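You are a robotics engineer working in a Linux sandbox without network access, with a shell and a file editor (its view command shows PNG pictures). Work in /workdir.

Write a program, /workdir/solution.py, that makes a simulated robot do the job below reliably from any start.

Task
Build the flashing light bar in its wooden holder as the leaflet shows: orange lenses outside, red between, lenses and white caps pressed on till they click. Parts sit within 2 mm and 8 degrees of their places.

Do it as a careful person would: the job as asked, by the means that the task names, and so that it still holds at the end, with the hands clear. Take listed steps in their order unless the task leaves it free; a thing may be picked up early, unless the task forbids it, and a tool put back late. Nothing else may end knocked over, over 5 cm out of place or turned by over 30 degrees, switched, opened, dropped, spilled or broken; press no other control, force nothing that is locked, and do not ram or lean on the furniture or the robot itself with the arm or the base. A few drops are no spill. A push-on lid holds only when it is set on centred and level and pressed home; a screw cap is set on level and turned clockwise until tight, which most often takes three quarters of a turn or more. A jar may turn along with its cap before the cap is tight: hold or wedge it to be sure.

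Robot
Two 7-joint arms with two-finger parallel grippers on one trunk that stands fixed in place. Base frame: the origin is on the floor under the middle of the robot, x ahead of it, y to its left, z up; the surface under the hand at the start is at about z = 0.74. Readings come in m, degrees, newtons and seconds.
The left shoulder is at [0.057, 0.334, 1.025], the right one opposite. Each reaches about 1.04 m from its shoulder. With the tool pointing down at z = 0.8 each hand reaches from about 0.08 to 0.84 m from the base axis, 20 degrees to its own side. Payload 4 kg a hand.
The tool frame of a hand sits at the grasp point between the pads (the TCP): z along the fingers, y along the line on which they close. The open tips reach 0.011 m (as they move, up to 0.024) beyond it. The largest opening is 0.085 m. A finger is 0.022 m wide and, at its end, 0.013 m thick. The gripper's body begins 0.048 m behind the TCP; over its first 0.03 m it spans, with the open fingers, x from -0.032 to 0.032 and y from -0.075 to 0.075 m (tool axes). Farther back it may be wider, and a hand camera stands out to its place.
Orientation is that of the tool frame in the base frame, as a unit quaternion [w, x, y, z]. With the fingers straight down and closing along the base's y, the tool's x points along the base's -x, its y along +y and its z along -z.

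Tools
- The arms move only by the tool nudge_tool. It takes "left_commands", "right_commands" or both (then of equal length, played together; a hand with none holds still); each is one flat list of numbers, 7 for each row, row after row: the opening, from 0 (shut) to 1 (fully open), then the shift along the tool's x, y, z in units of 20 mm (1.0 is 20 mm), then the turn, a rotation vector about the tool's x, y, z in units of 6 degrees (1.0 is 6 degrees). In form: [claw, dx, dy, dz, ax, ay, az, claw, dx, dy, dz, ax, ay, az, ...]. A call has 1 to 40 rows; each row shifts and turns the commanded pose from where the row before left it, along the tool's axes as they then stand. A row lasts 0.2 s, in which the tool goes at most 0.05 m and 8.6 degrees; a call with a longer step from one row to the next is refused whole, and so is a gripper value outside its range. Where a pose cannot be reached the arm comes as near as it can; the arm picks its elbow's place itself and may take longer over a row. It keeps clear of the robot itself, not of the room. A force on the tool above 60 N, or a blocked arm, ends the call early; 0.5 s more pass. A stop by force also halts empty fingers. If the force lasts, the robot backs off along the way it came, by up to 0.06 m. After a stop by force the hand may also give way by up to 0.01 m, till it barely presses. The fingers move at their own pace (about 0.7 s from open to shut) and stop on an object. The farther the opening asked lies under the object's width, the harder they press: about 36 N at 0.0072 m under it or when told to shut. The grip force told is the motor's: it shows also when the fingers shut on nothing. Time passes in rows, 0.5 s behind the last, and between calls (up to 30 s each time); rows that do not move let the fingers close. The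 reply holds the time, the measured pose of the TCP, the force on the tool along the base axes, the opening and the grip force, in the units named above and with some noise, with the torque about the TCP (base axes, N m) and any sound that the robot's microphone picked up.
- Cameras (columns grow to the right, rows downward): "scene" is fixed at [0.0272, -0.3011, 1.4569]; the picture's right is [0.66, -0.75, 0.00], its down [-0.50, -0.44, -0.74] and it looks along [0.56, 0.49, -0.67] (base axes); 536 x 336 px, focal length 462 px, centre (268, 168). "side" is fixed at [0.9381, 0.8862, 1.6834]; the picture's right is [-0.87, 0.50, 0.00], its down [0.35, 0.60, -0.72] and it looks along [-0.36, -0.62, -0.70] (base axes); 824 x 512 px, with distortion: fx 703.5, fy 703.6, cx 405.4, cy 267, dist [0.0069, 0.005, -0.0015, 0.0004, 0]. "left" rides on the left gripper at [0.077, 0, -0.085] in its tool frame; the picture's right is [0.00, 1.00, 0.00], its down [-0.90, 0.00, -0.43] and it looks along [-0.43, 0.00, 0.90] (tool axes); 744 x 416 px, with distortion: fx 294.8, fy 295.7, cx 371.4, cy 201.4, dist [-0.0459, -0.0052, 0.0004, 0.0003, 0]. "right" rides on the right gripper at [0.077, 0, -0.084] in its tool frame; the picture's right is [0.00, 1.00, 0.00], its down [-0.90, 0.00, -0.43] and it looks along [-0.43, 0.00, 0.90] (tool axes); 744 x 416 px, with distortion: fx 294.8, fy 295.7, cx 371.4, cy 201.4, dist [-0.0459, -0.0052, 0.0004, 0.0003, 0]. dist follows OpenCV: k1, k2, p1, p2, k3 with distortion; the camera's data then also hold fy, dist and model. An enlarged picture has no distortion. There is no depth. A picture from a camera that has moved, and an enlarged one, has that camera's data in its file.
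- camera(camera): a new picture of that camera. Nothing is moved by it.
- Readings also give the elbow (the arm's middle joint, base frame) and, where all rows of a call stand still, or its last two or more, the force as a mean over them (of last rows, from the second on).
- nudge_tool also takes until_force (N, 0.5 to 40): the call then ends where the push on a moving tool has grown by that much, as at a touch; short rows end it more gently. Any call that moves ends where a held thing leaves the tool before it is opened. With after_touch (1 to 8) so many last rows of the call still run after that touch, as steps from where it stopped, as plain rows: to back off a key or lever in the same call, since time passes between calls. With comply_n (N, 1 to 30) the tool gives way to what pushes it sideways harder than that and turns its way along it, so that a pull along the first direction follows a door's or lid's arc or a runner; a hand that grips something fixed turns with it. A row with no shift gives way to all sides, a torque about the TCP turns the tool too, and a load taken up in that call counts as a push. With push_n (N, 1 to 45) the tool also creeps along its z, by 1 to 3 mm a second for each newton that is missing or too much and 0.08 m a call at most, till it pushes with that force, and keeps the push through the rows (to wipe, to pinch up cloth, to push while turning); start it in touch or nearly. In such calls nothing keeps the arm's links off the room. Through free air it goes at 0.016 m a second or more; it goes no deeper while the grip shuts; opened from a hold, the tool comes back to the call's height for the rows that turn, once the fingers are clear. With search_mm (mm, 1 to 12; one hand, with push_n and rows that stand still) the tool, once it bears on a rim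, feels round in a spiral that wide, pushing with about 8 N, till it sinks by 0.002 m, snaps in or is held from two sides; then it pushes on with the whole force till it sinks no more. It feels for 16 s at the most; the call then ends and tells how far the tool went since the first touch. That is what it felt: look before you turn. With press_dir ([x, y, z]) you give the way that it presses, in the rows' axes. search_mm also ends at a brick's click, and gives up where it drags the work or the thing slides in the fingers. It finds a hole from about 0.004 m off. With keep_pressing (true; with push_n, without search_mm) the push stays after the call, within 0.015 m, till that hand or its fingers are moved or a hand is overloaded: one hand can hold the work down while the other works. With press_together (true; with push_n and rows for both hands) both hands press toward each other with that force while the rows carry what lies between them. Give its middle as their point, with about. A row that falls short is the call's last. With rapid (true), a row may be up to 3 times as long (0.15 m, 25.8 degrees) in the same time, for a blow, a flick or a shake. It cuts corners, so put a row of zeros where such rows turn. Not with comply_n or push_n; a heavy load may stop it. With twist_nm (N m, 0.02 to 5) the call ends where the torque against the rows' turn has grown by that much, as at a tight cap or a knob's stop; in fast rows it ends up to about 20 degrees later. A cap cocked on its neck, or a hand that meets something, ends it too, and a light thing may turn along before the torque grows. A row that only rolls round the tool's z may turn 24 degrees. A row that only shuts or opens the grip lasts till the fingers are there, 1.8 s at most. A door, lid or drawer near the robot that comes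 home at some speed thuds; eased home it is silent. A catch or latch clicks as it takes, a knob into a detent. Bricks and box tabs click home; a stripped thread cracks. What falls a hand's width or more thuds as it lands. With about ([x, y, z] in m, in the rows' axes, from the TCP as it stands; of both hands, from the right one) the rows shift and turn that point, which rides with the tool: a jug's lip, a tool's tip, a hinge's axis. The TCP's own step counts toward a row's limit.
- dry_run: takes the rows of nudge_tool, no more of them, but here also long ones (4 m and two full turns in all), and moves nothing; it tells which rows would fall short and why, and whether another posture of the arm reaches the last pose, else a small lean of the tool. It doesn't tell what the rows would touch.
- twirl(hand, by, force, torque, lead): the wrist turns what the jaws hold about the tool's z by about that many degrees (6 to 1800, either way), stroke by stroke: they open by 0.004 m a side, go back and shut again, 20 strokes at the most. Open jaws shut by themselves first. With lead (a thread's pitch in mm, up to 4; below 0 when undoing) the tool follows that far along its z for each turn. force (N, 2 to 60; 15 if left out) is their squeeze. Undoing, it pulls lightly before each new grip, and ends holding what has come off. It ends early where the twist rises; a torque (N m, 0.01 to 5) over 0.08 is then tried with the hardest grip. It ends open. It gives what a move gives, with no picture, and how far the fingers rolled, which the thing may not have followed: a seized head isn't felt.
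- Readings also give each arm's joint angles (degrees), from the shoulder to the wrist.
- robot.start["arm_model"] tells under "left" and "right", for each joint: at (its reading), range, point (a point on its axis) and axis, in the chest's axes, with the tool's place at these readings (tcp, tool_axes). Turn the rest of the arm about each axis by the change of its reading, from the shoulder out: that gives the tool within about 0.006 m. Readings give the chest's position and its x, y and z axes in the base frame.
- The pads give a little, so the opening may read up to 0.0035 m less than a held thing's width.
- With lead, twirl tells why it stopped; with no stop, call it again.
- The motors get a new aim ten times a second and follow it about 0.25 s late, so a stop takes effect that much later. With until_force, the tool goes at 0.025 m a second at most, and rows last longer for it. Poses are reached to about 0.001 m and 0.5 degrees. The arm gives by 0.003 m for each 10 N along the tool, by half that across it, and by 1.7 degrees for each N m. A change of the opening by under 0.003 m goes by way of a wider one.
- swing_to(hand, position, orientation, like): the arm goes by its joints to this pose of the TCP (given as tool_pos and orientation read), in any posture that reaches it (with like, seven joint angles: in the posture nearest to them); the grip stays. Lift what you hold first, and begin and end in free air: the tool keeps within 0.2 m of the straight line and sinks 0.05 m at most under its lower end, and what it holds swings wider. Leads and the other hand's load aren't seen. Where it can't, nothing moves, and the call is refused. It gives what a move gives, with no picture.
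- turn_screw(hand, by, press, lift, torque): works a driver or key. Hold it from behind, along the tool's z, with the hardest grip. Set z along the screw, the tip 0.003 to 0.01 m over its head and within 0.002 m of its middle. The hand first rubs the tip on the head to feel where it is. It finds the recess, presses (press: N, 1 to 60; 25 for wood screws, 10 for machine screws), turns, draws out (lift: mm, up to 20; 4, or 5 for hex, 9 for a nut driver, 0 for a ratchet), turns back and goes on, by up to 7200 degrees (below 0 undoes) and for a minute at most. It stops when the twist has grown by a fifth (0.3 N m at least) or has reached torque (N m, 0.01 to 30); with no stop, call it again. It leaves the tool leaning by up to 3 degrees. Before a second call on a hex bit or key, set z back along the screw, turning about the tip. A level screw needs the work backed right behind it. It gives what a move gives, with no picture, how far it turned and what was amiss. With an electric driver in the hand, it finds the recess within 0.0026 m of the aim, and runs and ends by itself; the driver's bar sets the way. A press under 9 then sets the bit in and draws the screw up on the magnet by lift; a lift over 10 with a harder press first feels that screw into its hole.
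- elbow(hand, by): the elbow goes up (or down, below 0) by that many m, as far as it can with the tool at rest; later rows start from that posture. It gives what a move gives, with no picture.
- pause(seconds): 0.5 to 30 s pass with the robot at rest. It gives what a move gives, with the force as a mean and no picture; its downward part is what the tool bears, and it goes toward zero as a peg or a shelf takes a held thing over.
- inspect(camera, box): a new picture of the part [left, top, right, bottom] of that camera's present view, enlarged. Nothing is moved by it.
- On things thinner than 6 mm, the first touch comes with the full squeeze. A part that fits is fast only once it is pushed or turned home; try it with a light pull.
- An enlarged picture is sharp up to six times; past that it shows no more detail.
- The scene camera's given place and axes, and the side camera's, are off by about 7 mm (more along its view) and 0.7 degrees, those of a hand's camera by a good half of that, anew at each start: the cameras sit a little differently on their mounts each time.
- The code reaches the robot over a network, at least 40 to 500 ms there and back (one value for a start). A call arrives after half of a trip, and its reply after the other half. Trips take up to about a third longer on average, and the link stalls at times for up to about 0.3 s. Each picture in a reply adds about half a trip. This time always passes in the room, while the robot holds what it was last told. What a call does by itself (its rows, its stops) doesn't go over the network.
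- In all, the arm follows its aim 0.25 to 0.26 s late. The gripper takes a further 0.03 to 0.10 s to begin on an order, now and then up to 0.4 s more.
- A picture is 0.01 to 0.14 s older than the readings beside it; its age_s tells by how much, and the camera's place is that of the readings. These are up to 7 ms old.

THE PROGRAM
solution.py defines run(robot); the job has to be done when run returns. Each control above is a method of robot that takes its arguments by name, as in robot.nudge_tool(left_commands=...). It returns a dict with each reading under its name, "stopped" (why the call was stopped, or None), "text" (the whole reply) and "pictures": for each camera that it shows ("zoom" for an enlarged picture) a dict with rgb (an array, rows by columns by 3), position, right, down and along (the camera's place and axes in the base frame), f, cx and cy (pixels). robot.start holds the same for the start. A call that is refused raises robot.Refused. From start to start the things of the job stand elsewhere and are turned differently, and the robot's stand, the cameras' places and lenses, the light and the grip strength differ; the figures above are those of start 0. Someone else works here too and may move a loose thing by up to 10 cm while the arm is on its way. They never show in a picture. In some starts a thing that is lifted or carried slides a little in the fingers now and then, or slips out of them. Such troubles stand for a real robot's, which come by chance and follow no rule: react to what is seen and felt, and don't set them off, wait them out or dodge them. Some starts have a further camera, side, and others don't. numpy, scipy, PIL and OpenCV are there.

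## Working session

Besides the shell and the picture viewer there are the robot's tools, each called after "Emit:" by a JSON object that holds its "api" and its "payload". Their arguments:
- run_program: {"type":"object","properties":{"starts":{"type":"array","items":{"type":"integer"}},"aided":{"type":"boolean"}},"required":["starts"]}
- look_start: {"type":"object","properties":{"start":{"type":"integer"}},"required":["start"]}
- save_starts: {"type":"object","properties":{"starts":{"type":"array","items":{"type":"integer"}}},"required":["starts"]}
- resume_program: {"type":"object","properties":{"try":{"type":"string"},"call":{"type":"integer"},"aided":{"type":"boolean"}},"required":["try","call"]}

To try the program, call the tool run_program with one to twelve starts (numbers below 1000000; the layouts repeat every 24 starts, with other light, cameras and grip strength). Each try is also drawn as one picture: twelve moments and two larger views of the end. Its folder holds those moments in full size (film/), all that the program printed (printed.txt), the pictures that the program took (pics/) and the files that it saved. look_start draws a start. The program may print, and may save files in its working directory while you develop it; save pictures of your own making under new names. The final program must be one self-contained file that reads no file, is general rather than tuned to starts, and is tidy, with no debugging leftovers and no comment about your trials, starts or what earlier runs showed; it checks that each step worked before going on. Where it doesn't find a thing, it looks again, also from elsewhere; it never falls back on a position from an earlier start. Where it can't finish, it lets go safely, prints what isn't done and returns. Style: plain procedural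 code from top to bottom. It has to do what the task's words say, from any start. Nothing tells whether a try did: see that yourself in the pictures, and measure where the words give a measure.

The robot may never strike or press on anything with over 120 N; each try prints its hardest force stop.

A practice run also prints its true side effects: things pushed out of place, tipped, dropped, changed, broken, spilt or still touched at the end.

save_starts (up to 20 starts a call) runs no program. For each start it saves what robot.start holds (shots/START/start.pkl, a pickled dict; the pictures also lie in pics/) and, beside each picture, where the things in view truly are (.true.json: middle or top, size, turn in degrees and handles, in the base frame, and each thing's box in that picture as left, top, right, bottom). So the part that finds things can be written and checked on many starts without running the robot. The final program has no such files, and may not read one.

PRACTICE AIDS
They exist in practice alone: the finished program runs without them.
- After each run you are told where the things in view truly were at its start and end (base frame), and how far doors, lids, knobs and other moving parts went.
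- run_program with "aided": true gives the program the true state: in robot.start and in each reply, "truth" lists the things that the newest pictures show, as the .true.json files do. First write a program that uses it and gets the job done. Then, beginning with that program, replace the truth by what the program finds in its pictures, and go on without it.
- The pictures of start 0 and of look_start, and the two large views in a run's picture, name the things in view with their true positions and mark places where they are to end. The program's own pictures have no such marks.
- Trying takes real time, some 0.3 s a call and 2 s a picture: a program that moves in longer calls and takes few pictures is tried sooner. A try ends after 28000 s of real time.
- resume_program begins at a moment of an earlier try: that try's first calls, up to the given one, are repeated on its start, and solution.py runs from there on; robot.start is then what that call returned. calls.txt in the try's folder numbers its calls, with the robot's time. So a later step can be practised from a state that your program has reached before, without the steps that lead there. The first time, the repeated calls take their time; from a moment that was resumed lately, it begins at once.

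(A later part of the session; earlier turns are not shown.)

```bash
cd /workdir && cat src/30_finding.py src/40_stock.py
```

```text
# ---------------------------------------------------------------- the things and how they are found

POCKETS = (-72, -24, 24, 72)   # along the bar, in mm like all measures of the things
POSTS = (-104, 104)
ROUND = ("cap", "lens")
HOLDER = block(255.2, 80.4, 1.2, 6.9)
PLATE = block(225.2, 52.2, 9.2, 12.8)
SHAPES = {
    "rest": block(230, 40, 0, 3),
    "flasher": block(34, 21, 0, 6),
    "cover": block(225.2, 52, 0.4, 14.9),
    "cap": lathe((15, 0), (15, 11), (9, 14.1)),
    "lens": lathe((30, 0), (38.5, 4), (38.5, 14.5), (32.4, 16.5), (8, 20)),
}
OUTLINES = dict(SHAPES, cover=block(225.2, 51.6, 15.6, 15.6))
LOOKS = {                      # the tone that it has most of, at least how much, and the grid of the search in mm
    "cover": (black, -3.1, 4), "cap": (white, 2.75, 1), "lens": (warm, 0.55, 2), "rest": (white, 2.85, 4),
}
CHIP = np.array([-3.55, -1.15, 5.5]) * MM
BOARD_MARKS = (                # middle, size, turn, height over the board, darkness
    *((-14.53, 2.6 - 2.1 * i, 1.4, 1.4, 0, 0, 0.7) for i in range(4)),
    *((11.62, 2.65 - 2.1 * i, 1.4, 1.4, 0, 0, 0.7) for i in range(4)),
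    *((-9.37 + 1.9 * i, 3.57, 1.4, 1.4, 0, 0, 0.7) for i in range(4)),
    *((1.82 + 1.9 * i, 3.43, 1.4, 1.4, 0, 0, 0.7) for i in range(2)),
    *((3.3 + 1.9 * i, -7.88, 1.4, 1.4, 0, 0, 0.7) for i in range(3)),
    *((x, y, 1.5, 1.5, 0, 0, 0.35) for x, y in ((-13.45, -5.95), (3, 8), (10.5, -1), (1.4, -7.7), (9.4, -7.8))),
    *((x, y, 0.7, 0.7, 0, 0, 0.6) for x, y in ((0, 2), (2, 2), (6, 2), (0, -2), (-8, -4), (14, -4))),
    *((15.15, y, 1.9, 3.8, 0, 0, 0.25) for y in (4.2, -0.6, -5.35)),
    *((15.15, y, 1.2, 2.9, 0, 0.5, -0.25) for y in (4.2, -0.6, -5.35)),
    (-11.5, -1.35, 1.2, 2.6, 0, 0.2, 0.6), (3.4, 0.6, 1.2, 2.6, 0, 0.2, 0.6), (5.65, -4.35, 1.3, 2.7, 0, 0.3, 0.45),
    (10.2, 7.35, 2.4, 1.5, 30, 0.5, 1.1), (7.55, 5.2, 2.4, 1.5, 30, 0.5, 1.1), (-8.55, -7.25, 3.2, 1.7, 30, 0.5, 1.1),
    (-3.55, -1.15, 4.5, 7.4, 0, 0.3, 0.35), (-3.55, -1.15, 5.6, 4.2, 0, 0.7, 1.0),
)
BOARD_ATTITUDES = np.array([turn(heading(way), tilt) @ turn(UP, yaw) for yaw in range(0, 360, 12)
                            for tilt, ways in ((0, 1), (22, 6), (44, 10)) for way in np.arange(ways) * 360 / ways])


def on_grid(view, image, xs, ys, z):
    """The image as seen from above on a level plane; rows run along x."""
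    points = np.stack(np.broadcast_arrays(xs[:, None], ys[None, :], z), axis=-1)
    return sample(image, project(view, points))


def disc(radius):
    return cv2.getStructuringElement(cv2.MORPH_ELLIPSE, (2 * radius + 1,) * 2)


def matches(view, tone, layers, middle, half, pixel, yaws=(0,), least=0.5):
    """Poses, best first, at which the picture seen from above looks like the layers' footprints."""
    outer = layers[0][0]
    rim = int(min(outer[:, 1].max() * 0.7, 12 * MM) / pixel)
    radius = int(np.linalg.norm(outer[:, :2], axis=1).max() / pixel) + rim + 1
    xs, ys = (middle[i] + pixel * np.arange(-int(half[i] / pixel) - radius, half[i] / pixel + radius) for i in (0, 1))
    image = on_grid(view, cv2.GaussianBlur(channel(view, tone), (0, 0), 1.0), xs, ys, middle[2] + outer[:, 2].mean())
    known, image = np.float32(np.isfinite(image)), np.nan_to_num(image)
    scores = []
    for yaw in yaws:
        pattern = np.zeros((2 * radius + 1,) * 2, np.float32)
        for corners, value in layers:
            flat = np.round((corners @ turn(UP, yaw).T)[:, 1::-1] / pixel + radius).astype(np.int32)
            cv2.fillConvexPoly(pattern, cv2.convexHull(flat), value)
        weight = cv2.dilate(np.float32(pattern > 0), disc(rim + 1))
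        weight /= weight.sum()
        share = np.maximum(cv2.filter2D(known, -1, weight), 0.1)
        i, ii, p, pp, ip = (cv2.filter2D(a, -1, weight * b) / share for a, b in (
            (image, 1), (image ** 2, 1), (known, pattern), (known, pattern ** 2), (image, pattern)))
        scores.append((ip - i * p) / np.sqrt((abs(ii - i * i) + 0.002) * (abs(pp - p * p) + 0.002)) * share ** 0.4)
    best = np.max(scores, axis=0)
    peaks = np.argwhere((best > least) & (best == cv2.dilate(best, disc(rim + 1))))
    peaks = [(i, j) for i, j in peaks if radius <= i < len(xs) - radius and radius <= j < len(ys) - radius]
    return [frame([xs[i], ys[j], middle[2]], turn(UP, yaws[np.argmax([score[i, j] for score in scores])]))
            for i, j in sorted(peaks, key=lambda peak: -best[peak])[:60]]


def band_pass(image, blur):
    return np.tanh((cv2.GaussianBlur(image, (0, 0), blur) - cv2.GaussianBlur(image, (0, 0), 2.5 * blur)) / 0.15)


@functools.cache
def board_print(blur):
    """Points on a flasher's face, and the detail that a picture with that blur (mm) shows there."""
    x, y = np.meshgrid(np.arange(-17, 17, 0.1), np.arange(-10, 10, 0.1))
    darkness, z = np.zeros_like(x), np.zeros_like(x)
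    for cx, cy, length, width, angle, height, strength in BOARD_MARKS:
        local = ((x - cx) + 1j * (y - cy)) * np.exp(-1j * np.radians(angle))
        outside = np.maximum(abs(local.real) - length / 2, abs(local.imag) - width / 2)
        darkness[outside < 0] = strength
        z[outside < 0.6 + height] = height
        if length == 1.4:
            darkness[outside < -0.3] = -0.2
    step = (slice(None, None, round(10 * blur)),) * 2
    x, y, z, detail = x[step], y[step], z[step], band_pass(darkness, 10 * blur)[step]
    keep = (abs(x) < 16.4 - blur) & (abs(y) < 9.3 - blur) & (abs(x) + abs(y) < 22.5 - blur)
    keep &= ~((y > 5.2 - blur) & (x < 1.6))                      # the metal parts there glare
    if blur < 0.4:                                               # only the flat print is exact
        keep &= (z == 0) & (abs(detail) > 0.15)
    detail = detail[keep] - detail[keep].mean()
    return np.stack([x, y, z + 4.8], axis=-1)[keep] * MM, detail / np.linalg.norm(detail)


def pixels_per_mm(view, pose):
    return view["f"] * MM / distance(view["pose"], pose)


def print_misses(view, pose, blur):
    """A function that tells, for poses near this one, how the picture differs from the board's print."""
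    points, detail = board_print(blur)
    key = max(round(blur * pixels_per_mm(view, pose) * 2) / 2, 0.5)
    if key not in view:
        view[key] = band_pass(-np.log(view["rgb"].astype(np.float32).mean(-1) + 10), key)

    def misses(poses):
        world = points @ np.swapaxes(poses[..., :3, :3], -1, -2) + poses[..., None, :3, 3]
        seen = np.nan_to_num(sample(view[key], project(view, world)))
        seen -= seen.mean(axis=-1, keepdims=True)
        return seen / (np.linalg.norm(seen, axis=-1, keepdims=True) + 1e-6) - detail
    return misses


def fit_print(view, pose, freedom, blurs):
    """Moves a flasher's pose till its print fits; gives the pose and the correlation."""
    units, change = in_units(freedom), np.zeros(6)
    for blur in blurs:
        misses = print_misses(view, pose, blur)
        change = solve(lambda x: misses(nudged(pose, x * units)) * 20, change)
    fitted = nudged(pose, change * units)
    return fitted, 1 - (print_misses(view, pose, max(blurs[-1], 0.5))(fitted) ** 2).sum() / 2


def flasher_at(view, chip):
    """The best pose for a flasher whose chip may show at this point, and how well it fits."""
    poses = np.tile(np.eye(4), (len(BOARD_ATTITUDES), 1, 1))
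    poses[:, :3, :3], poses[:, :3, 3] = BOARD_ATTITUDES, chip - BOARD_ATTITUDES @ CHIP
    scores = 1 - (print_misses(view, poses[0], 1.0)(poses) ** 2).sum(axis=1) / 2
    best = [i for i in np.argsort(-scores)[:5] if scores[i] > 0.53]
    rough = [fit_print(view, poses[i], (4, 4, 8, 25, 25, 15), (1.0,)) for i in best]
    fine = [fit_print(view, pose, (3, 3, 8, 15, 15, 8), (0.5, 0.25)) for pose, score in rough if score > 0.65]
    return max(fine, key=lambda fit: fit[1], default=(poses[0], 0))


def find(view, kind, middle, half):
    """Poses and scores of the things of that kind that lie in the view, about a point of the table."""
    if kind == "flasher":
        chips = matches(view, dark, [(lathe((6, CHIP[2] / MM)), 1)], middle, half, 0.7 * MM)
        fits = [flasher_at(view, chip[:3, 3] + UP * CHIP[2]) for chip in chips]
        return sorted((fit for fit in fits if fit[1] > 0.66), key=lambda fit: -fit[1])
    tone, least, pixel = LOOKS[kind]
    corners, fits, span = OUTLINES[kind], [], 2 + 2 * pixel
    layers = [(corners, 1)] + [(lathe((31, 0)) + [x * MM, 0, 0], 0) for x in POCKETS if kind == "cover"]
    for pose in matches(view, tone, layers, middle, half, pixel * MM, [0] if kind in ROUND else range(-180, 0, 6)):
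        inside = sample(channel(view, tone), project(view, apply(pose, corners * [0.8, 0.8, 0] + corners.max(0) * UP * 0.8)))
        if (inside > least).mean() >= 0.5 and all(distance(pose, other) > 12 * MM for other, _ in fits):
            fit = fit_outline([view], pose, corners, tone, (span, span, 0.3, 0.2, 0.2, 4), span)
            if fit[1] > 0.7:
                fits.append(fit)
    return sorted(fits, key=lambda fit: -fit[1])


def name_of(view, kind, pose):
    if kind != "lens":
        return kind
    pixels = project(view, apply(pose, lathe((14, 18), (26, 17))))
    red, green = (np.nanmedian(sample(view["rgb"][..., i].astype(np.float32), pixels)) for i in (0, 1))
    return "orange lens" if green > 0.35 * red else "red lens"


def holder_in(view, middle, half):
    """The holder's rough pose, with its x axis toward the right of one who reads the leaflet, or None."""
    found = matches(view, warm, [(HOLDER, 1), (PLATE, 0.35)], middle, half, 6 * MM, range(-180, 0, 6), 0.6)
    return found[0] if found else None


def calibrate(views, holder, source, height_freedom):
    """Finds how the camera sits on the hand and where the holder is, from views of the holder."""
    units = np.append(in_units((5, 5, 5, 0.5, 0.5, 0.5)), in_units((10, 10, height_freedom, 0, 0, 3)))
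    change = np.zeros(12)

    def misses(x):
        fix, pose = nudged(np.eye(4), (x * units)[:6]), nudged(holder, (x * units)[6:])
        return np.concatenate([edge_misses(view[source] @ fix, pose, edges) for view, edges in seen])
    for reach in (16, 10, 6, 3, 2, 2):
        fix, pose = (change * units)[:6], nudged(holder, (change * units)[6:])
        for view in views:
            view["pose"] = nudged(view[source], fix)
        seen = [(view, find_edges(view, pose, corners, tone, reach * MM))
                for view in views for corners, tone in ((HOLDER, warm), (PLATE, cool))[:1 + (reach < 5)]]
        change = solve(lambda x: misses(x) * 5 / reach, change)
    score = (abs(misses(change)) < 0.6).sum() / max(sum(edges[2] for view, edges in seen), 400)
    return (change * units)[:6], nudged(holder, (change * units)[6:]), score


# ---------------------------------------------------------------- what lies where

STEPS = (                      # the leaflet's order: each part's name, place along the bar and height
    [("flasher", x, 14) for x in POCKETS],
    [("cover", 0, 14)],
    [("cap", x, 30) for x in POSTS],
    [(colour + " lens", x, 24.3) for colour, x in zip(("orange", "red", "red", "orange"), POCKETS)],
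)
KINDS = ("flasher", "cover", "cap", "lens")
TILES = {"right": ((0.1, -0.11), (-0.1, -0.11)), "left": ((-0.1, 0.19), (0.1, 0.19))}
TILE = (0.125, 0.19)           # half the sides of the patch that is searched in a wide view, and of that about a seat
NEAR = (0.008, 0.008)
CALIBRATION_VIEWS = (          # the hand's yaw, the point looked at along and across the bar, the distance, the lean
    (250, 50, 0, 0.22, 0), (180, 0, 25, 0.15, 0), (90, -50, 0, 0.22, 0), (0, 0, -25, 0.15, 0), (10, 0, 0, 0.21, 28),
)
CELL = 2 * MM                  # of the map of the table, which has the holder in its middle
MAP_HALF = 250


def slab(length, width, *heights, x=0, y=0):
    """Points all over level rectangles, from measures in mm."""
    xs, ys = (np.linspace(-size / 2, size / 2, int(size / 2) + 2) for size in (length, width))
    return np.stack(np.meshgrid(xs + x, ys + y, heights), axis=-1).reshape(-1, 3) * MM


SURFACES = {
    "holder": np.vstack([
        slab(256, 80, 8), slab(226, 52, 14),
        *(slab(*size, x=x) for x in POSTS for size in ((38, 73, 13), (6, 6, 38))),
        *(slab(2.5, 27, 22, x=x + end) for x in POCKETS for end in (-19, 19)),
        *(slab(8, 2.5, 22, x=x + end, y=y) for x in POCKETS for end in (-16, 16) for y in (-12.3, 12.3))]),
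    "rest": np.vstack([slab(230, 40, 3), slab(206, 12, 12)]),
    "flasher": slab(34, 21, 2, 4.8),
    "cover": slab(226, 52, 0, 16),
    "cap": np.vstack([SHAPES["cap"], lathe((15, 4), (15, 8))]),
    "lens": np.vstack([SHAPES["lens"], lathe((38.5, 9), (22, 19))]),
}


def middle_of_work():
    return work["holder"][:3, 3]


def on_table(point):
    return np.append(point[:2], middle_of_work()[2])


def loose_parts():
    return [part for part in parts if not part.get("seat")]


def obstacles(skipped=None, kinds=KINDS):
    """Points on everything known that a hand could meet."""
    things = [("holder", work["holder"])] + [("rest", pose) for pose, _ in work["rests"][:1]]
    things += [(part["kind"], part["pose"]) for part in parts if part is not skipped and part["kind"] in kinds]
    return np.vstack([apply(pose, SURFACES[kind]) for kind, pose in things])


def cells(points):
    index = np.clip(np.round((points - middle_of_work())[..., :2] / CELL) + MAP_HALF, 0, 2 * MAP_HALF).astype(int)
    return index[..., 0], index[..., 1]


def covered(points, margin):
    area = np.zeros((2 * MAP_HALF + 1,) * 2, np.uint8)
    area[cells(points)] = 1
    return cv2.dilate(area, disc(round(margin / CELL))) > 0


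def matlike(rgb):
    return (rgb[..., 1:].max(-1) - rgb[..., 0]) / (rgb.sum(-1) + 30)


def map_the_mat(view):
    """Notes where the view shows bare mat, or things that are known and so need no place in the map."""
    x, y, z = middle_of_work()
    span = CELL * np.arange(-MAP_HALF, MAP_HALF + 1)
    work["bare"] |= on_grid(view, cv2.blur(channel(view, matlike), (3, 3)), x + span, y + span, z) > 0.06
    work["bare"] |= covered(obstacles(), 10 * MM)


def clutter():
    """Where unknown things stand, or the mats end."""
    return cv2.morphologyEx(np.uint8(~work["bare"]), cv2.MORPH_OPEN, disc(4)) > 0


def settled(view, pose):
    """A flasher's pose with what the table tells about it, if it lies on the table."""
    sight = pose[:3, 3] - view["pose"][:3, 3]
    level = frame(apply(pose, [0, 0, 5 * MM]) - UP * 5 * MM, turn(UP, bearing(pose[:, 0])))
    pose = level if tilt_of(pose) < 5 else pose
    gap = apply(pose, SHAPES["flasher"])[:, 2].min() - middle_of_work()[2]
    return shifted(pose, sight * gap / -sight[2]) if gap < 1.6 * MM else pose


def supported(pose):
    """Whether a flasher lies on the table or on something known; boards raised elsewhere belong to other work."""
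    low = apply(pose, SHAPES["flasher"])[:, 2].min() - middle_of_work()[2]
    return low < 5 * MM or np.linalg.norm(obstacles(kinds=KINDS[1:]) - pose[:3, 3], axis=1).min() < 15 * MM


def take_stock(view, kind, middle, half):
    """Brings the list of loose parts of a kind up to date for what the view shows about a point."""
    seen = []
    for pose, score in find(view, kind, middle, half):
        pose = settled(view, pose) if kind == "flasher" else pose
        taken = [part for part in parts if part.get("seat") and part["kind"] == kind] + seen
        if (pose[0, 3] > middle_of_work()[0] + 0.25 or kind == "flasher" and not supported(pose)
                or any(same_place(kind, pose, part["pose"]) for part in taken)):
            continue
        known = [part for part in loose_parts() if part["kind"] == kind and same_place(kind, pose, part["pose"])]
        part = known[0] if known else {"kind": kind, "failed": [], "score": 0}
        score *= pixels_per_mm(view, pose)
        if known and distance(pose, part["pose"]) > 6 * MM:
            part.update(failed=[], score=0)
        if score > part["score"] or half != TILE:
            part.update(name=name_of(view, kind, pose), pose=pose, score=score)
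        if not known:
            parts.append(part)
        seen.append(part)
    return seen


def same_place(kind, a, b):
    return distance(a, b, 2) < (0.12 if kind == "cover" else 1.8 * SHAPES[kind][:, 1].max())


def forget(part):
    parts[:] = [other for other in parts if other is not part]


def survey(robot, hand, target, kinds, yaw=0):
    view_from(robot, hand, target, yaw, 0.3)
    view = look(robot, hand, target + block(230, 360, 0, 0), 0)
    for kind in kinds:
        take_stock(view, kind, target, TILE)
    return view


def find_holder(robot):
    """The holder's rough pose, from the pictures of the start or else from views all over the table."""
    for picture in robot.start["pictures"].values():
        yield holder_in(make_view(picture), np.array([0.6, 0, TABLE]), (0.3, 0.5))
    for hand in SIDE:
        for x in (0.6, 0.45):
            target = np.array([x, SIDE[hand] * 0.15, TABLE])
            view_from(robot, hand, target, 0, 0.35)
            yield holder_in(look(robot, hand), target, (0.25, 0.35))


def learn_holder(robot, hand, rough):
    """Looks at the holder from all sides, to learn where it is and how the camera sits on the hand."""
    views = []
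    for yaw, along, across, away, lean in CALIBRATION_VIEWS:
        view_from(robot, hand, apply(rough, np.array([SIDE[hand] * along, across, 10]) * MM), yaw, away, lean)
        views.append(look(robot, hand, apply(rough, block(280, 104, 0, 14))))
    holder = calibrate(views, rough, "told", 2)[1]               # the told camera poses give the height best,
    fix, holder, score = calibrate(views, holder, "carried", 0)  # those from the arm's readings the place
    if score > 0.7:
        arms[hand]["fix"] = fix
        work["holder"] = nudged(holder, change_between(holder, work.get("holder", holder)) / 2)
    return score > 0.7


def get_to_know(robot):
    """Calibrates both hands on the holder, and lists the parts around it."""
    if not any(rough is not None and learn_holder(robot, "right", rough) for rough in find_holder(robot)):
        raise Trouble("the wooden holder was not found")
    work.update(rests=[], bare=np.zeros((2 * MAP_HALF + 1,) * 2, bool))
    views = []
    for hand, tiles in TILES.items():
        if hand == "left" and not any(learn_holder(robot, hand, work["holder"]) for _ in range(2)):
            raise Trouble("the left camera could not be calibrated")
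        for x, y in tiles:
            target = middle_of_work() + [x, y, 0]
            views.append(survey(robot, hand, target, KINDS))
            work["rests"] = sorted(work["rests"] + find(views[-1], "rest", target, TILE), key=lambda fit: -fit[1])
    for view in views:
        map_the_mat(view)


def search(robot, kind, found):
    """Looks for a missing part till found() holds: where it was last, then all around the holder."""
    spots = [work.pop("lost at")] if "lost at" in work else []
    spots += [middle_of_work() + [x, y, 0] for tiles in TILES.values() for x, y in tiles]
    spots += [middle_of_work() + [x, y, 0] for x in (-0.08, 0.1) for y in (-0.25, 0.3)]
    for yaw in (0, 180):
        for spot in spots:
            hand = "left" if spot[1] > 0 else "right"
            survey(robot, hand, on_table(spot), [kind], yaw)
            if found():
                return True
    return False
```

```bash
cd /workdir && cat src/50_planning.py src/60_assembly.py
```

```text
# ---------------------------------------------------------------- how to grip, and where to set down

GRIPS = {                      # the tool's yaws on the part, the height of the grip's middle and of the tips (mm)
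    "flasher": ((0, 180, 90, 270), 3, 0), "cap": (range(0, 360, 15), 7, 4),
    "lens": (range(0, 360, 15), 11, 7.5), "cover": ((90, 270), 13, 8),
}
WEB = block(26.2, 22, 13, 16)  # of the cover between its middle holes, as the fingers' edges meet it
CLEARANCE = 1.3 * MM
LEANS = (0, 8, -8, 15, -15, 22, -22, 29, -29, 36, -36)


def hand_boxes(width, wide):
    """The hand as boxes in the tool's frame, while it opens from width to wide: x from, to, |y| from, to, front."""
    tip, inner, outer = tip_reach(width) / MM, width / MM / 2, wide / MM / 2
    return np.array([
        (-11, 11, inner, outer + 13, tip), (-11, 11, inner, outer + 15, tip - 9), (-12, 12, inner, outer + 22, tip - 20),
        (-18, 18, 0, outer + 36, tip - 40), (-32, 32, 0, 75, -48), (50, 100, 0, 45, -66)]) * MM


def room_ahead(pose, boxes, points):
    """How far the hand can go on along its fingers before it comes too close to the points."""
    x, y, z = apply(np.linalg.inv(pose), points).T
    y, room = abs(y), 1.0
    for x_from, x_to, y_from, y_to, front in boxes:
        inside = (x > x_from - CLEARANCE) & (x < x_to + CLEARANCE) & (y > y_from - CLEARANCE / 2) & (y < y_to + CLEARANCE)
        room = min(room, z[inside].min(initial=1.0) - front - CLEARANCE * (front < boxes[0, 4] - MM))
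    return room


def box_fronts(pose, boxes):
    return apply(pose, [(x, side * y, front) for *xs, _, y, front in boxes for x in xs for side in (-1, 1)])


def clear_of_leaflet(pose, boxes, part_x):
    """The leaflet stands behind the holder and the parts, and leans back."""
    corners = box_fronts(pose, boxes)
    return (corners[:, 0] - 0.45 * (corners[:, 2] - TABLE)).max() < max(part_x + 0.035, middle_of_work()[0] + 0.18)


def grip_on(part, axes, offset, play, floor, points):
    """The tool's pose, the width and the bite of a grip that goes as deep as wanted or possible."""
    _, middle, tips = GRIPS[part["kind"]]
    body = apply(part["pose"], WEB if part["kind"] == "cover" else SURFACES[part["kind"]])
    pose = frame(apply(part["pose"], UP * middle * MM) + axes[:, 0] * offset, axes)
    local = apply(np.linalg.inv(pose), body)
    local = local[abs(local[:, 0]) < (11 * MM if part["kind"] != "cover" else 1)]
    width = np.ptp(local[:, 1])
    pose = pose @ frame([0, (local[:, 1].max() + local[:, 1].min()) / 2, 0])
    boxes = hand_boxes(width, width + 2 * play)
    heights = box_fronts(pose, boxes[:1])[:, 2] - apply(part["pose"], SHAPES[part["kind"]])[:, 2].min()
    depth = min(min(heights.max() - tips * MM, heights.min() - floor) / -axes[2, 2], room_ahead(pose, boxes, points))
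    sides = (local[:, 1] > local[:, 1].max() - 1.5 * MM, local[:, 1] < local[:, 1].min() + 1.5 * MM)
    bite = depth + tip_reach(width) - max(local[side, 2].min() for side in sides)
    return pose @ frame([0, 0, depth]), width, bite, boxes


def seat_goals(hand, part, pose, seats):
    """The seats that this hand reaches with such a grip, best first, each with the part's pose in it."""
    goals = []
    for seat in seats:
        for spin in (0,) if part["kind"] == "flasher" else (0, 180):
            goal = work["holder"] @ seat["place"] @ frame([0, 0, 0], turn(UP, spin))
            tool = goal @ np.linalg.inv(part["pose"]) @ pose
            swing = abs(wrist_yaw(hand, tool) - wrist_yaw(hand, pose))
            if seat["name"] == part["name"] and can_reach(hand, tool[:3, 3], tool) and (part["kind"] != "cover" or swing < 95):
                goals.append((strain(hand, tool) + swing / 400, seat, goal))
    return sorted(goals, key=lambda goal: goal[0])


def strain(hand, pose):
    """A cost that grows toward the limits of the wrist and of the arm's reach."""
    twist = abs(SIDE[hand] * wrist_yaw(hand, pose) - sum(YAW_RANGE) / 2)
    return (twist / 150) ** 4 + 4 * stretch(hand, pose[:3, 3], pose)


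def plan_grip(part, seats):
    """The best grip on a loose part; it has a seat if the part can go there at once. None if there is no grip."""
    kind, best, junk = part["kind"], None, clutter()
    yaws, _, tips = GRIPS[kind]
    for hand in SIDE:
        points = obstacles(part)
        points = points[np.linalg.norm(points - part["pose"][:3, 3], axis=1) < 0.14]
        for yaw, lean, offset, play in itertools.product(yaws, LEANS, (0, 6, -6, 11, -11), (4.5, 2.5)):
            if offset and kind != "flasher" or abs(offset) > 6 and yaw % 180 or abs(lean) > 22 and kind == "cover":
                continue
            own = part["pose"][:3, :3] @ turn(UP, yaw)
            axes = fingers_down(bearing(own[:, 0]), lean)
            cost = abs(lean) / 8 + abs(offset) / 10 + (play < 3) / 2 + 4 * abs(own[2, 1])
            square = abs(lean) <= 15 * (kind == "cover") and not (offset or kind == "flasher" and yaw % 180)
            square = square and tilt_of(part["pose"]) < 5
            if (best and cost + 10 * (not square) > best["cost"]) or not can_reach(hand, part["pose"][:3, 3] + UP * 0.025, axes):
                continue
            turned = dict(part, pose=frame(part["pose"][:3, 3], own)) if kind in ROUND else part
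            floor = (tips - 0.8 * (kind == "cover") if square else min(tips, 1.3)) * MM
            pose, width, bite, boxes = grip_on(turned, axes, offset * MM, play * MM, floor, points)
            if bite < 2 * MM or not can_reach(hand, pose[:3, 3], pose) or not clear_of_leaflet(pose, boxes, part["pose"][0, 3]):
                continue
            goals = seat_goals(hand, turned, pose, seats) if square and bite > 4 * MM else []
            cost += strain(hand, pose) + (goals[0][0] if goals else 14) + 8 * max(1 - bite / (4.5 * MM), 0)
            cost += 6 * junk[cells(box_fronts(pose, boxes[:3]))].mean()
            cost += 7 * sum(angle_between(pose, old) < 20 for old in part["failed"])
            cost -= distance(hover_over(pose), tool_pose(hand)) < 15 * MM and angle_between(pose, tool_pose(hand)) < 7
            if not best or cost < best["cost"]:
                best = {"cost": cost, "hand": hand, "part": part, "lies": turned["pose"], "pose": pose, "width": width,
                        "wide": width + 2 * play * MM, "seat": goals[0][1] if goals else None,
                        "goal": goals[0][2] if goals else None}
    return best


def hover_over(pose):
    return ahead(pose, -80 * MM)


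def plan_set_down(hand, load, seats):
    """The tool's pose for setting the load on free mat, where a hand can grip it for one of the seats."""
    part, here, points = load["part"], tool_pose(hand), obstacles(load["part"])
    room = cv2.distanceTransform(np.uint8(work["bare"] & ~covered(points, CELL)), cv2.DIST_L2, 5) * CELL
    spots = np.stack(np.meshgrid(np.arange(-0.15, 0.15, 0.008), np.arange(-0.23, 0.25, 0.008), 0), axis=-1).reshape(-1, 3)
    spots = spots + middle_of_work()
    takers = [other for other in SIDE for seat in seats if seat["name"] == part["name"]
              and can_reach(other, apply(work["holder"] @ seat["place"], UP * 0.03), fingers_down(SIDE[other] * 90))]
    needed = np.min([stretch(other, spots + UP * 0.08, fingers_down(0)) for other in takers or SIDE], axis=0)
    too_far = (needed > REACH - 0.01) * (15 + 400 * (needed - REACH))
    boxes, options = hand_boxes(load["width"], load["wide"]), []
    lean = here[:3, :3] @ fingers_down(wrist_yaw(hand, here)).T
    outline = SURFACES[part["kind"]][::3 if part["kind"] != "cover" else 29]
    if part["kind"] == "flasher":
        outline = np.vstack([outline, block(22, 56, 0, 0)])
    own_yaw = bearing((here @ load["grip"])[:, 0])
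    spins = range(-90, 91, 15) if part["kind"] != "cover" else [wrap(2 * (bearing(work["holder"][:, 0]) - own_yaw)) / 2]
    for spin in spins:
        tool = frame([0, 0, 0], turn(UP, spin) @ lean @ fingers_down(wrist_yaw(hand, here)))
        held = tool @ load["grip"]
        tool = shifted(tool, -np.append(held[:2, 3], apply(held, SHAPES[part["kind"]])[:, 2].min()))
        foot = np.vstack([apply(tool @ load["grip"], outline), box_fronts(tool, boxes[:1])])
        free = room[cells(spots[:, None] + foot)].min(axis=1)
        costs = too_far - np.minimum(free, 15 * MM) / MM + abs(spin) / 90
        costs += 8 * np.linalg.norm(spots - here[:3, 3], axis=1)
        usable = (free > 0) & can_reach(hand, spots + tool[:3, 3], tool)
        options += [(cost, shifted(tool, spot)) for cost, spot in zip(costs[usable], spots[usable])]
    for _, pose in sorted(options, key=lambda option: option[0]):
        if room_ahead(pose, boxes, points) > 0 and clear_of_leaflet(pose, boxes, 0):
            return pose
    return load["taken at"]


# ---------------------------------------------------------------- taking, setting down and fitting

RISE = {"flasher": 8, "cover": 12, "cap": 8, "lens": 6}      # how high over its seat a part may meet a rim, in mm
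GIVE = np.array([0.15, 0.15, 0.5]) * MM                      # of the arm, for each newton


def look_again(robot, hand, part):
    """Measures a loose part anew from close by; one that is gone is struck from the list."""
    middle = part["pose"][:3, 3] if part["kind"] == "flasher" else on_table(part["pose"][:3, 3])
    view = look(robot, hand, apply(part["pose"], SHAPES[part["kind"]]), 30)
    if not any(other is part for other in take_stock(view, part["kind"], middle, (0.025, 0.025))):
        forget(part)
        work["lost at"] = middle
        raise Trouble(f"the {part['name']} is not where it was seen")


def approach(robot, plan, seats):
    """Hovers over the part and plans anew by what is seen there, till the plan stands."""
    for _ in range(4):
        hand = plan["hand"]
        arms[hand]["width"] = plan["wide"]
        travel(robot, hand, hover_over(plan["pose"]))
        look_again(robot, hand, plan["part"])
        plan, old = plan_grip(plan["part"], seats), plan
        if not plan:
            raise Trouble(f"there is no room to grip the {old['part']['name']}")
        if plan["hand"] == hand and distance(plan["pose"], old["pose"]) < 0.015 and angle_between(plan["pose"], old["pose"]) < 20:
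            return plan
    raise Trouble(f"no steady view of the {plan['part']['name']}")


def take(robot, plan):
    """Goes down by touch and grips. The thin flashers need the finger tips right down, and a mild squeeze."""
    hand, part, pose = plan["hand"], plan["part"], plan["pose"]
    thin = part["kind"] == "flasher"
    arms[hand]["width"] = plan["wide"]
    part["failed"].append(pose)
    move(robot, hand, hover_over(pose), ahead(pose, -40 * MM))
    if (feel_toward(robot, hand, ahead(pose, -34 * MM), ahead(pose, -12 * MM)) > 4 * MM
            or feel_toward(robot, hand, ahead(pose, -8 * MM), ahead(pose, 2.5 * MM * thin)) > 3.5 * MM):
        move(robot, hand, hover_over(pose))
        raise Trouble(f"the fingers met something on the way to the {part['name']}")
    for _ in range(4):
        x, _, z = change_between(pose, tool_pose(hand))[:3]
        if plan["seat"] and (abs(x) > 0.6 * MM or z < -1.2 * MM and not now["stopped"]):
            feel_toward(robot, hand, ahead(pose, 1.2 * MM * thin))
    set_fingers(robot, hand, plan["width"] - 4 * MM if thin else 0)
    if not max(plan["width"] - 11 * MM, arms[hand]["width"] + MM) < opening(hand) < plan["width"] + 3 * MM:
        set_fingers(robot, hand, plan["wide"])
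        move(robot, hand, hover_over(pose))
        raise Trouble(f"the fingers did not close on the {part['name']} as they should")
    part["failed"].pop()
    x, _, z = change_between(pose, tool_pose(hand))[:3]
    grip = shifted(np.linalg.inv(pose) @ plan["lies"], [-x, 0, -z])
    arms[hand]["load"] = {"part": part, "grip": grip, "width": opening(hand), "wide": plan["wide"], "taken at": pose}
    move(robot, hand, shifted(pose, UP * 0.02), step=10 * MM)
    check_load(hand)


def let_go(robot, hand, wide):
    """Opens the fingers and draws them back; the part stays where it was held."""
    load, arms[hand]["load"] = arms[hand]["load"], None
    load["part"].update(pose=tool_pose(hand) @ load["grip"], failed=[])
    set_fingers(robot, hand, wide)
    move(robot, hand, ahead(tool_pose(hand), -15 * MM))
    move(robot, hand, ahead(tool_pose(hand), -65 * MM))


def set_down(robot, hand, seats):
    load = arms[hand]["load"]
    pose = plan_set_down(hand, load, seats)
    travel(robot, hand, shifted(pose, UP * 0.025))
    feel_toward(robot, hand, shifted(pose, UP * -3 * MM))
    check_load(hand)
    let_go(robot, hand, load["wide"])
    lies = load["part"]["pose"]
    load["part"]["pose"] = frame(on_table(lies[:3, 3]), turn(UP, bearing(lies[:, 0])))


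def check_grip(robot, hand):
    """Looks how a flasher sits in the fingers: they must be at its middle to pass between the brackets."""
    load = arms[hand]["load"]
    expected = tool_pose(hand) @ load["grip"]
    view = look(robot, hand, apply(expected, SHAPES["flasher"]), 22)
    guesses = [fit_print(view, nudged(expected, in_units((x, 0, 0, 0, 0, 0))), (3, 0.5, 2, 1, 8, 1), (1.0, 0.5))
               for x in (0, -3, 3, -6, 6)]
    pose, score = fit_print(view, max(guesses, key=lambda fit: fit[1])[0], (3, 1, 1.5, 1, 8, 1), (0.5, 0.25))
    if score > 0.65:
        grip = np.linalg.inv(view["tool"]) @ pose
        if abs(grip[0, 3]) > 1.2 * MM or distance(pose, expected) > 2.2 * MM or angle_between(pose, expected) > 4:
            load["grip"] = grip
            raise Trouble("the flasher sits askew in the fingers")
        load["grip"][0, 3] = grip[0, 3]


def height_over(hand, pose):
    return (tool_pose(hand)[2, 3] - pose[2, 3]) / MM


def push(robot, hand, force, rows=5, **options):
    """Presses along the fingers, then lets the arm's spring relax."""
    play(robot, hand, [tool_pose(hand)] * rows, push_n=force, **options)
    play(robot, hand, [shifted(tool_pose(hand), GIVE * now[hand + "_ft_force"])])
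    check_load(hand)


def lower_in(robot, hand, entry, tool, rise, tries):
    """Goes down gently by the entry pose; after each touch on a rim it lifts a little and tries just beside."""
    jams = 0
    for attempt in range(tries):
        aside = tool[:3, :3] @ (heading(137.5 * attempt) * [1, 0.6, 0]) * 0.5 * MM * np.sqrt(max(attempt - 1, 0))
        entered = height_over(hand, tool) < rise - 2.5
        way = [above(tool, rise - 2.5)] if entered else [above(entry, rise + 1.5), above(entry, rise - 2.5)]
        feel_toward(robot, hand, *(shifted(pose, aside) for pose in way), above(tool, -2), step=1.5 * MM)
        check_load(hand)
        jams += entered
        if height_over(hand, tool) < 1.5 or jams == 5:
            break
    return height_over(hand, tool) < 1.5


def feel_round(robot, hand, tool, force):
    """Searches for the way in with a wider spiral; tells how high over the seat the hand ends."""
    push(robot, hand, force, 2, search_mm=4)
    return height_over(hand, tool)


def click_on(robot, hand, tool, rise):
    """Sets a cap or a lens on its place and presses it home; tells whether it clicked."""
    for _ in range(3):
        feel_toward(robot, hand, above(tool, rise + 2), above(tool, -2), step=3 * MM)
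        check_load(hand)
        if height_over(hand, tool) > 4 and not now["clicked"]:
            feel_round(robot, hand, tool, 9)
        push(robot, hand, 10 if now["clicked"] else 18)
        if now["clicked"]:
            return True
        move(robot, hand, above(tool, rise + 3))
    return False


def fit_in(robot, hand, seat, goal):
    """Sets the held part into its seat by touch, and presses it on if it is to click."""
    load = arms[hand]["load"]
    part, kind = load["part"], load["part"]["kind"]
    rise = RISE[kind]
    travel(robot, hand, above(goal @ np.linalg.inv(load["grip"]), rise + 10 + 10 * (kind == "cover")))
    if kind == "flasher":
        check_grip(robot, hand)
    tool = goal @ np.linalg.inv(load["grip"])
    entry = tool @ frame([load["grip"][0, 3] * (kind == "flasher"), 0, 0])
    move(robot, hand, above(entry, rise + 3))
    now["clicked"] = False
    if kind == "flasher":
        home = lower_in(robot, hand, entry, tool, rise, 12)
    elif kind == "cover":
        home = lower_in(robot, hand, entry, tool, rise, 8) or feel_round(robot, hand, tool, 9) < 1.5
    else:
        home = click_on(robot, hand, tool, rise)
    if not home:
        move(robot, hand, above(tool, rise + 10), step=5 * MM)
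        raise Trouble(f"the {part['name']} did not go into its place")
    let_go(robot, hand, load["width"] + 17 * MM)
    part.update(seat=seat, pose=goal)
    seat["part"] = part


def next_plan(robot, seats):
    """The easiest grip toward filling one of the seats, or one that clears the way to it."""
    def wanted():
        return [part for part in loose_parts() if any(seat["name"] == part["name"] for seat in seats)]
    if not wanted() and not search(robot, seats[0]["name"].split()[-1], wanted):
        return None
    neighbours = [other for other in loose_parts() for part in wanted()
                  if other is not part and distance(other["pose"], part["pose"]) < 0.14]
    for group in (wanted(), neighbours):
        plans = [plan for plan in (plan_grip(part, seats) for part in group) if plan]
        if plans:
            return min(plans, key=lambda plan: plan["cost"])
    return None


def free_hands(robot, seats):
    """After a trouble: what is still in the fingers is set down on the mat."""
    for hand in SIDE:
        try:
            if arms[hand]["load"]:
                note(robot.pause(seconds=0.5))
                check_load(hand)
                set_down(robot, hand, seats)
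        except (Trouble, robot.Refused) as trouble:
            print("Trouble:", trouble)


def in_place(seat, pose, mm, degrees):
    error = change_between(work["holder"] @ seat["place"], pose)
    spin = np.degrees(abs(error[5])) if seat["name"] == "flasher" else 0
    return np.linalg.norm(error[:2]) < mm * MM and max(tilt_of(pose), spin) < degrees


def press_down(robot, hand, seat, seen):
    """Presses on a part with shut fingers and wipes it toward its place; tells whether its top is then at the right height."""
    kind, place = seat["part"]["kind"], work["holder"] @ seat["place"]
    top = max(SHAPES[kind][:, 2].max(), RISE[kind] * MM)
    tool = frame(apply(place, UP * (top + tip_reach(0))), fingers_down(SIDE[hand] * 180))
    aside = (seen[:3, 3] - place[:3, 3]) * [1, 1, 0]
    arms[hand]["width"] = 0
    travel(robot, hand, above(shifted(tool, aside), 20))
    feel_toward(robot, hand, above(shifted(tool, aside), -3), step=2.5 * MM)
    play(robot, hand, [shifted(tool_pose(hand), -aside * share) for share in np.linspace(0, 1.3, 6)], push_n=4)
    push(robot, hand, 18 if kind in ROUND else 6)
    height = height_over(hand, tool)
    move(robot, hand, above(tool, 30), step=10 * MM)
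    return -3.5 < height < 1.5


def review(robot, seats):
    """Looks at a finished step, from two sides if need be. What is not seen in place is pressed down, or is missing."""
    hand = min(SIDE, key=lambda hand: stretch(hand, middle_of_work(), fingers_down(0)))
    arms[hand]["width"] = FULL_OPENING
    doubts = [(seat, None) for seat in seats]
    for yaw in (0, 180):
        if doubts:
            view_from(robot, hand, middle_of_work() + UP * 0.02, yaw, 0.2, 14 * (yaw == 0))
            view = look(robot, hand, apply(work["holder"], block(230, 60, 14, 44)))
            doubts = [(seat, next((pose for pose, _ in find(view, seat["part"]["kind"], seat["part"]["pose"][:3, 3], NEAR)), seen))
                      for seat, seen in doubts]
            doubts = [(seat, seen) for seat, seen in doubts if seen is None or not in_place(seat, seen, 2.7, 4)]
    for seat, seen in doubts:
        part = seat["part"]
        if seen is None and part["kind"] == "flasher" or not press_down(robot, hand, seat, part["pose"] if seen is None else seen):
            print(f"Trouble: the {part['name']} is not in its place")
            forget(part)
            seat["part"], work["lost at"] = None, part["pose"][:3, 3]
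    return all(seat["part"] for seat in seats)


def fill(robot, seats):
    """Does one step of the leaflet; tells whether it is complete."""
    for _ in range(8 + 5 * len(seats)):
        empty = [seat for seat in seats if not seat["part"]]
        try:
            if not empty:
                if review(robot, seats):
                    return True
                continue
            plan = next_plan(robot, empty)
            if not plan:
                break
            plan = approach(robot, plan, empty)
            take(robot, plan)
            if plan["seat"]:
                fit_in(robot, plan["hand"], plan["seat"], plan["goal"])
            else:
                set_down(robot, plan["hand"], empty)
        except (Trouble, robot.Refused) as trouble:
            print("Trouble:", trouble)
            free_hands(robot, empty)
    return False


def run(robot):
    for memory in (arms, now, work, parts):
        memory.clear()
    steps = [[{"name": name, "place": frame([x * MM, 0, z * MM]), "part": None} for name, x, z in step] for step in STEPS]
    set_up_arms(robot)
    try:
        for hand in SIDE:
            park(robot, hand, swing=True)
        get_to_know(robot)
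        for seats in steps:
            if not fill(robot, seats):
                break
    except (Trouble, robot.Refused) as trouble:
        print("Trouble:", trouble)
    for hand in SIDE:
        park(robot, hand)
    missing = [seat["name"] for seats in steps for seat in seats if not seat["part"]]
    print("Not done: " + ", ".join(missing) if missing else "The light bar is built.")
```

```bash
cd /workdir && cat dbg/90_debug.py; cat lg.sh; cat sv.py; cat dev.py; cat ed.py; ls runs | tail -12
```

```text
# ---- development logging
import pickle, time, traceback
LOG, VIEWS = [], []
_print = print
def say(*a):
    LOG.append('%6.1f ' % now.get('clock', 0) + ' '.join(str(x) for x in a))
    open('log.txt', 'a').write(LOG[-1] + '\n')
def print(*a):
    say('>>>', *a); _print('%.0f' % now.get('clock', 0), *a)
def mm(v): return '[' + ' '.join('%.1f' % (x / MM) for x in v) + ']'
def six(c): return mm(c[:3]) + '(' + ' '.join('%.1f' % x for x in np.degrees(c[3:])) + ')'
def rel(p): return mm(p[:3, 3] - (middle_of_work() if work.get('holder') is not None else 0))
def wrapped(name, before=None, after=None):
    f = globals()[name]
    def g(*a, **k):
        t = time.process_time(); memo = before(*a, **k) if before else None
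        r = f(*a, **k)
        if after: after(r, memo, time.process_time() - t, *a, **k)
        return r
    globals()[name] = g
def _look(v, m, t, robot, hand, *a, **k):
    import inspect as I
    tag = I.stack()[2].function
    w = {k: x for k, x in v.items() if isinstance(k, str)}; w['rgb'] = cv2.imencode('.png', v['rgb'])[1]
    load = arms[hand]['load']
    VIEWS.append(dict(v=w, tag=tag, clock=now['clock'], truth=now.get('truth'), holder=work.get('holder'), hand=hand, grip=load and load['grip'].copy(), kind=load and load['part']['kind']))
    say('look #%d' % (len(VIEWS) - 1), tag)
wrapped('look', None, _look)
def _play(r, m, t, robot, hand, poses, **k):
    r = now
    if k or r['stopped'] or r.get('heard') or np.linalg.norm(r[hand + '_ft_force']) > 4 or len(poses) == 1 and now.get('clicked') or distance(tool_pose(hand), poses[-1]) > 7 * MM or (len(poses) == 1 and arms[hand]['width'] < opening(hand) - MM / 2):
        say('  play', hand, k, 'miss', mm(tool_pose(hand)[:3, 3] - poses[-1][:3, 3]), 'F', r[hand + '_ft_force'], 'w %.1f/%.0fN' % (opening(hand) / MM, r[hand + '_grip_force']), 'heard', r.get('heard'), (r['stopped'] or '')[:150 if 'until_force' not in k or 'changed by' not in (r['stopped'] or '') else 18],
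            [l for l in r['text'].split('\n') if 'search' in l or 'felt' in l])
wrapped('play', None, _play)
wrapped('calibrate', None, lambda r, m, t, *a: say('calibrate', six(r[0]), mm(r[1][:3, 3]), '%.2f' % bearing(r[1][:, 0]), 'score %.2f' % r[2], 't %.1f' % t))
wrapped('find', None, lambda r, m, t, v, kind, *a, **k: say('  find', kind, ['%s y%.0f t%.0f q%.2f' % (rel(p), bearing(p[:, 0]), tilt_of(p), q) for p, q in r], 't %.1f' % t))
def _plan(p, m, t, part, seats):
    say('  plan', part['name'], rel(part['pose']), 't %.1f' % t, p and '%s cost %.1f yaw %.0f lean %.0f w %.1f/%.1f z %.1f seat %s' % (p['hand'], p['cost'], wrist_yaw(p['hand'], p['pose']), 180 - tilt_of(p['pose']), p['width'] / MM, p['wide'] / MM, (p['pose'][2, 3] - TABLE) / MM, p['seat'] and p['seat']['place'][0, 3]))
wrapped('plan_grip', None, _plan)
wrapped('plan_set_down', None, lambda r, m, t, hand, *a: say('  set down at', rel(r), 'yaw %.0f' % wrist_yaw(hand, r), 't %.1f' % t))
wrapped('take', lambda robot, p: say('TAKE', p['part']['name'], p['hand']), lambda r, m, t, robot, p: say('  took w %.1f' % (opening(p['hand']) / MM), 'grip', mm(arms[p['hand']]['load']['grip'][:3, 3])))
wrapped('check_grip', None, lambda r, m, t, robot, hand: say('  in hand', mm(change_between(tool_pose(hand), work['fit'])[:3]), 'tilt %.1f' % tilt_of(work['fit']), 'q %.2f' % work.get('q', -1)))
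wrapped('fit_outline', None, lambda r, *a, **k: work.update(q=r[1], fit=r[0]))
wrapped('fit_print', None, lambda r, *a, **k: work.update(q=r[1], fit=r[0]))
wrapped('in_place', None, lambda r, m, t, seat, pose, *a: say('  SEEN', seat['name'], six(change_between(work['holder'] @ seat['place'], pose)), r))
wrapped('press_down', lambda *a: say('PRESS DOWN'), lambda r, *a: say('pressed', r))
def _verdict():
    T = now.get('truth') or []
    plate = [t for t in T if 'plate' in t['name']]
    if not plate: return 'no truth'
    P = frame(np.array(plate[0]['centre']) - UP * .023, turn(UP, plate[0]['yaw'])); bad = []
    for step, h in zip(STEPS, (17, 22, 37, 34)):
        for name, x, _ in step:
            goal = apply(P, np.array([x, 0, h]) * MM)
            if not any(all(w in t['name'] for w in name.split()) and np.linalg.norm(t['centre'] - goal) < 2.1 * MM and t['tilt'] < 4 and (name != 'flasher' or abs(wrap(t['yaw'] - plate[0]['yaw'])) < 8) for t in T): bad.append((name, x))
    return bad or 'GOOD'
TRACK = {}
def _note(r, m, t, reply):
    for t in reply.get('truth') or []:
        if any(w in t['name'] for w in ('flasher', 'cover', 'cap', 'lens', 'plate')) and t['tilt'] > 40:
            key = (t['name'], tuple(np.round(t['centre'], 2)))
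            if key not in TRACK: TRACK[key] = say('  TRUE tilted', t['name'], t['centre'], t['yaw'], t['tilt'])
wrapped('note', None, _note)
wrapped('fit_in', lambda robot, hand, seat, goal: (work.update(goal=goal), say('FIT', seat['name'], seat['place'][0, 3])), lambda *a: say('  fitted'))
def _held(hand):
    if arms[hand]['load'] and 'goal' in work:
        say('    part-goal', six(change_between(work['goal'], tool_pose(hand) @ arms[hand]['load']['grip'])))
wrapped('feel_toward', None, lambda r, m, t, robot, hand, *goal, **k: _held(hand))
wrapped('push', None, lambda r, m, t, robot, hand, *a, **k: _held(hand))
_run = run
def run(robot):
    try:
        _run(robot)
        view_from(robot, 'right' if middle_of_work()[1] < 0 else 'left', middle_of_work(), 0, 0.25, 20)
        look(robot, 'right' if middle_of_work()[1] < 0 else 'left', apply(work['holder'], block(260, 80, 0, 46)))
        print('verdict', _verdict())
    except Exception:
        print(traceback.format_exc())
    pickle.dump(VIEWS, open('log.pkl', 'wb'))
    pickle.dump({k: v for k, v in work.items()}, open('work.pkl', 'wb'))
#!/bin/bash
# lg.sh run from to
grep -v "find.*\[\]" /workdir/runs/$1/log.txt | awk -v a=$2 -v b=$3 '$1>=a && $1<=b' | grep -v "  plan " | sed -e "s/heard None//; s/{'until_force': 4}/feel/; s/ \[\]$//; s/stopped in row \([0-9]*\) (\?[a-z ]*)\?:\?/STOP\1/; s/; the comm.*//; s/play left/L/; s/play right/R/; s/^ *//; s/  */ /g" | cut -c1-${4:-150}
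from dev import *
# sv.py run cols scale idx...
L=load_log(sys.argv[1]); ims=[]
for i in sys.argv[4:]:
    for k in ([int(i)] if i.lstrip('-').isdigit() else [k for k,l in enumerate(L) if l['tag']==i]):
        im=L[k]['v']['rgb'].copy(); cv2.putText(im,'%d %s %.0f'%(k,L[k]['tag'],L[k]['clock']),(5,25),0,.8,(255,255,0),2); ims.append(im)
sheet(ims,int(sys.argv[2]),'tmp/a.png',float(sys.argv[3]))
import pickle, sys, glob, os, time
import numpy as np, cv2
np.set_printoptions(precision=3, suppress=True, linewidth=170)
def load_src(*names):
    g={}
    for f in sorted(glob.glob('/workdir/src/*.py')):
        if not names or any(n in f for n in names): exec(compile(open(f).read(),f,'exec'),g)
    return g
def load_log(d):
    L=pickle.load(open(d+'/log.pkl','rb'))
    for l in L:
        if 'v' in l and l['v']['rgb'].ndim<3: l['v']['rgb']=cv2.imdecode(l['v']['rgb'],1)
    return L
def sheet(imgs,cols,out,scale=1):
    imgs=[cv2.resize(i,None,fx=scale,fy=scale,interpolation=cv2.INTER_AREA if scale<1 else cv2.INTER_CUBIC) for i in imgs]
    h=max(i.shape[0] for i in imgs); w=max(i.shape[1] for i in imgs)
    rows=(len(imgs)+cols-1)//cols
    S=np.zeros((rows*h,cols*w,3),np.uint8)
    for k,i in enumerate(imgs):
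        if i.ndim==2: i=np.dstack([i]*3)
        S[k//cols*h:k//cols*h+i.shape[0],k%cols*w:k%cols*w+i.shape[1]]=i
    cv2.imwrite(out,S[...,::-1])
import re,glob
def sub(a,b,n=1):
    hits=[f for f in glob.glob('/workdir/src/*.py')+['/workdir/dbg/90_debug.py'] if a in open(f).read()]
    tot=sum(open(f).read().count(a) for f in hits)
    assert tot>=1 and (n is None or tot==n),(a,tot)
    for f in hits: s=open(f).read(); open(f,'w').write(s.replace(a,b))
def func(name,text):
    """replace (or delete) a top-level function"""
    for f in glob.glob('/workdir/src/*.py'):
        s=open(f).read(); m=re.search(r'^def %s\(.*?(?=\n\n\n|\Z)'%name,s,re.S|re.M)
        if m:
            tail=s[m.end():]
            new=text.strip('\n')
            if not new: tail=tail[3:]
            elif not tail: tail='\n'
            open(f,'w').write(s[:m.start()]+new+tail); return
    raise KeyError(name)
019_start2
019_start3
020_start2
020_start3
021_start24
021_start28
021_start30
021_start31
021_start32
021_start33
021_start34
021_start35
```

```bash
cd /workdir && for s in 28 31 32 35; do echo == $s; cat runs/021_start$s/printed.txt | head -50; done
```

```text
== 28
140 Trouble: the flasher sits askew in the fingers
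204 Trouble: the flasher sits askew in the fingers
784 Not done: flasher, cover, cap, cap, orange lens, red lens, red lens, orange lens
787 verdict [('flasher', 72), ('cover', 0), ('cap', -104), ('cap', 104), ('orange lens', -72), ('red lens', -24), ('red lens', 24), ('orange lens', 72)]
== 31
156 Trouble: the fingers met something on the way to the flasher
185 Trouble: the flasher is not where it was seen
227 Trouble: the flasher slipped out of the fingers
442 Not done: flasher, cover, cap, cap, orange lens, red lens, red lens, orange lens
445 verdict [('flasher', 72), ('cover', 0), ('cap', -104), ('cap', 104), ('orange lens', -72), ('red lens', -24), ('red lens', 24), ('orange lens', 72)]
== 32
181 Trouble: the flasher is not where it was seen
226 Trouble: the flasher did not go into its place
285 Trouble: the flasher is not where it was seen
308 Trouble: the flasher is not where it was seen
330 Trouble: the flasher is not where it was seen
350 Trouble: the flasher is not where it was seen
371 Trouble: the flasher is not where it was seen
395 Trouble: the flasher is not where it was seen
415 Trouble: the flasher is not where it was seen
436 Trouble: the flasher is not where it was seen
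457 Trouble: the flasher is not where it was seen
477 Trouble: the flasher is not where it was seen
497 Trouble: the flasher is not where it was seen
521 Trouble: the flasher is not where it was seen
542 Trouble: the flasher is not where it was seen
565 Trouble: the flasher is not where it was seen
590 Trouble: the flasher is not where it was seen
614 Trouble: the flasher is not where it was seen
636 Trouble: the flasher is not where it was seen
660 Trouble: the flasher is not where it was seen
684 Trouble: the flasher is not where it was seen
708 Trouble: the flasher is not where it was seen
730 Trouble: the flasher is not where it was seen
754 Trouble: the flasher is not where it was seen
777 Trouble: the flasher is not where it was seen
783 Not done: flasher, cover, cap, cap, orange lens, red lens, red lens, orange lens
787 verdict [('flasher', 72), ('cover', 0), ('cap', -104), ('cap', 104), ('orange lens', -72), ('red lens', -24), ('red lens', 24), ('orange lens', 72)]
== 35
190 Trouble: the flasher did not go into its place
278 Trouble: the flasher did not go into its place
729 The light bar is built.
732 verdict [('flasher', -72)]
```

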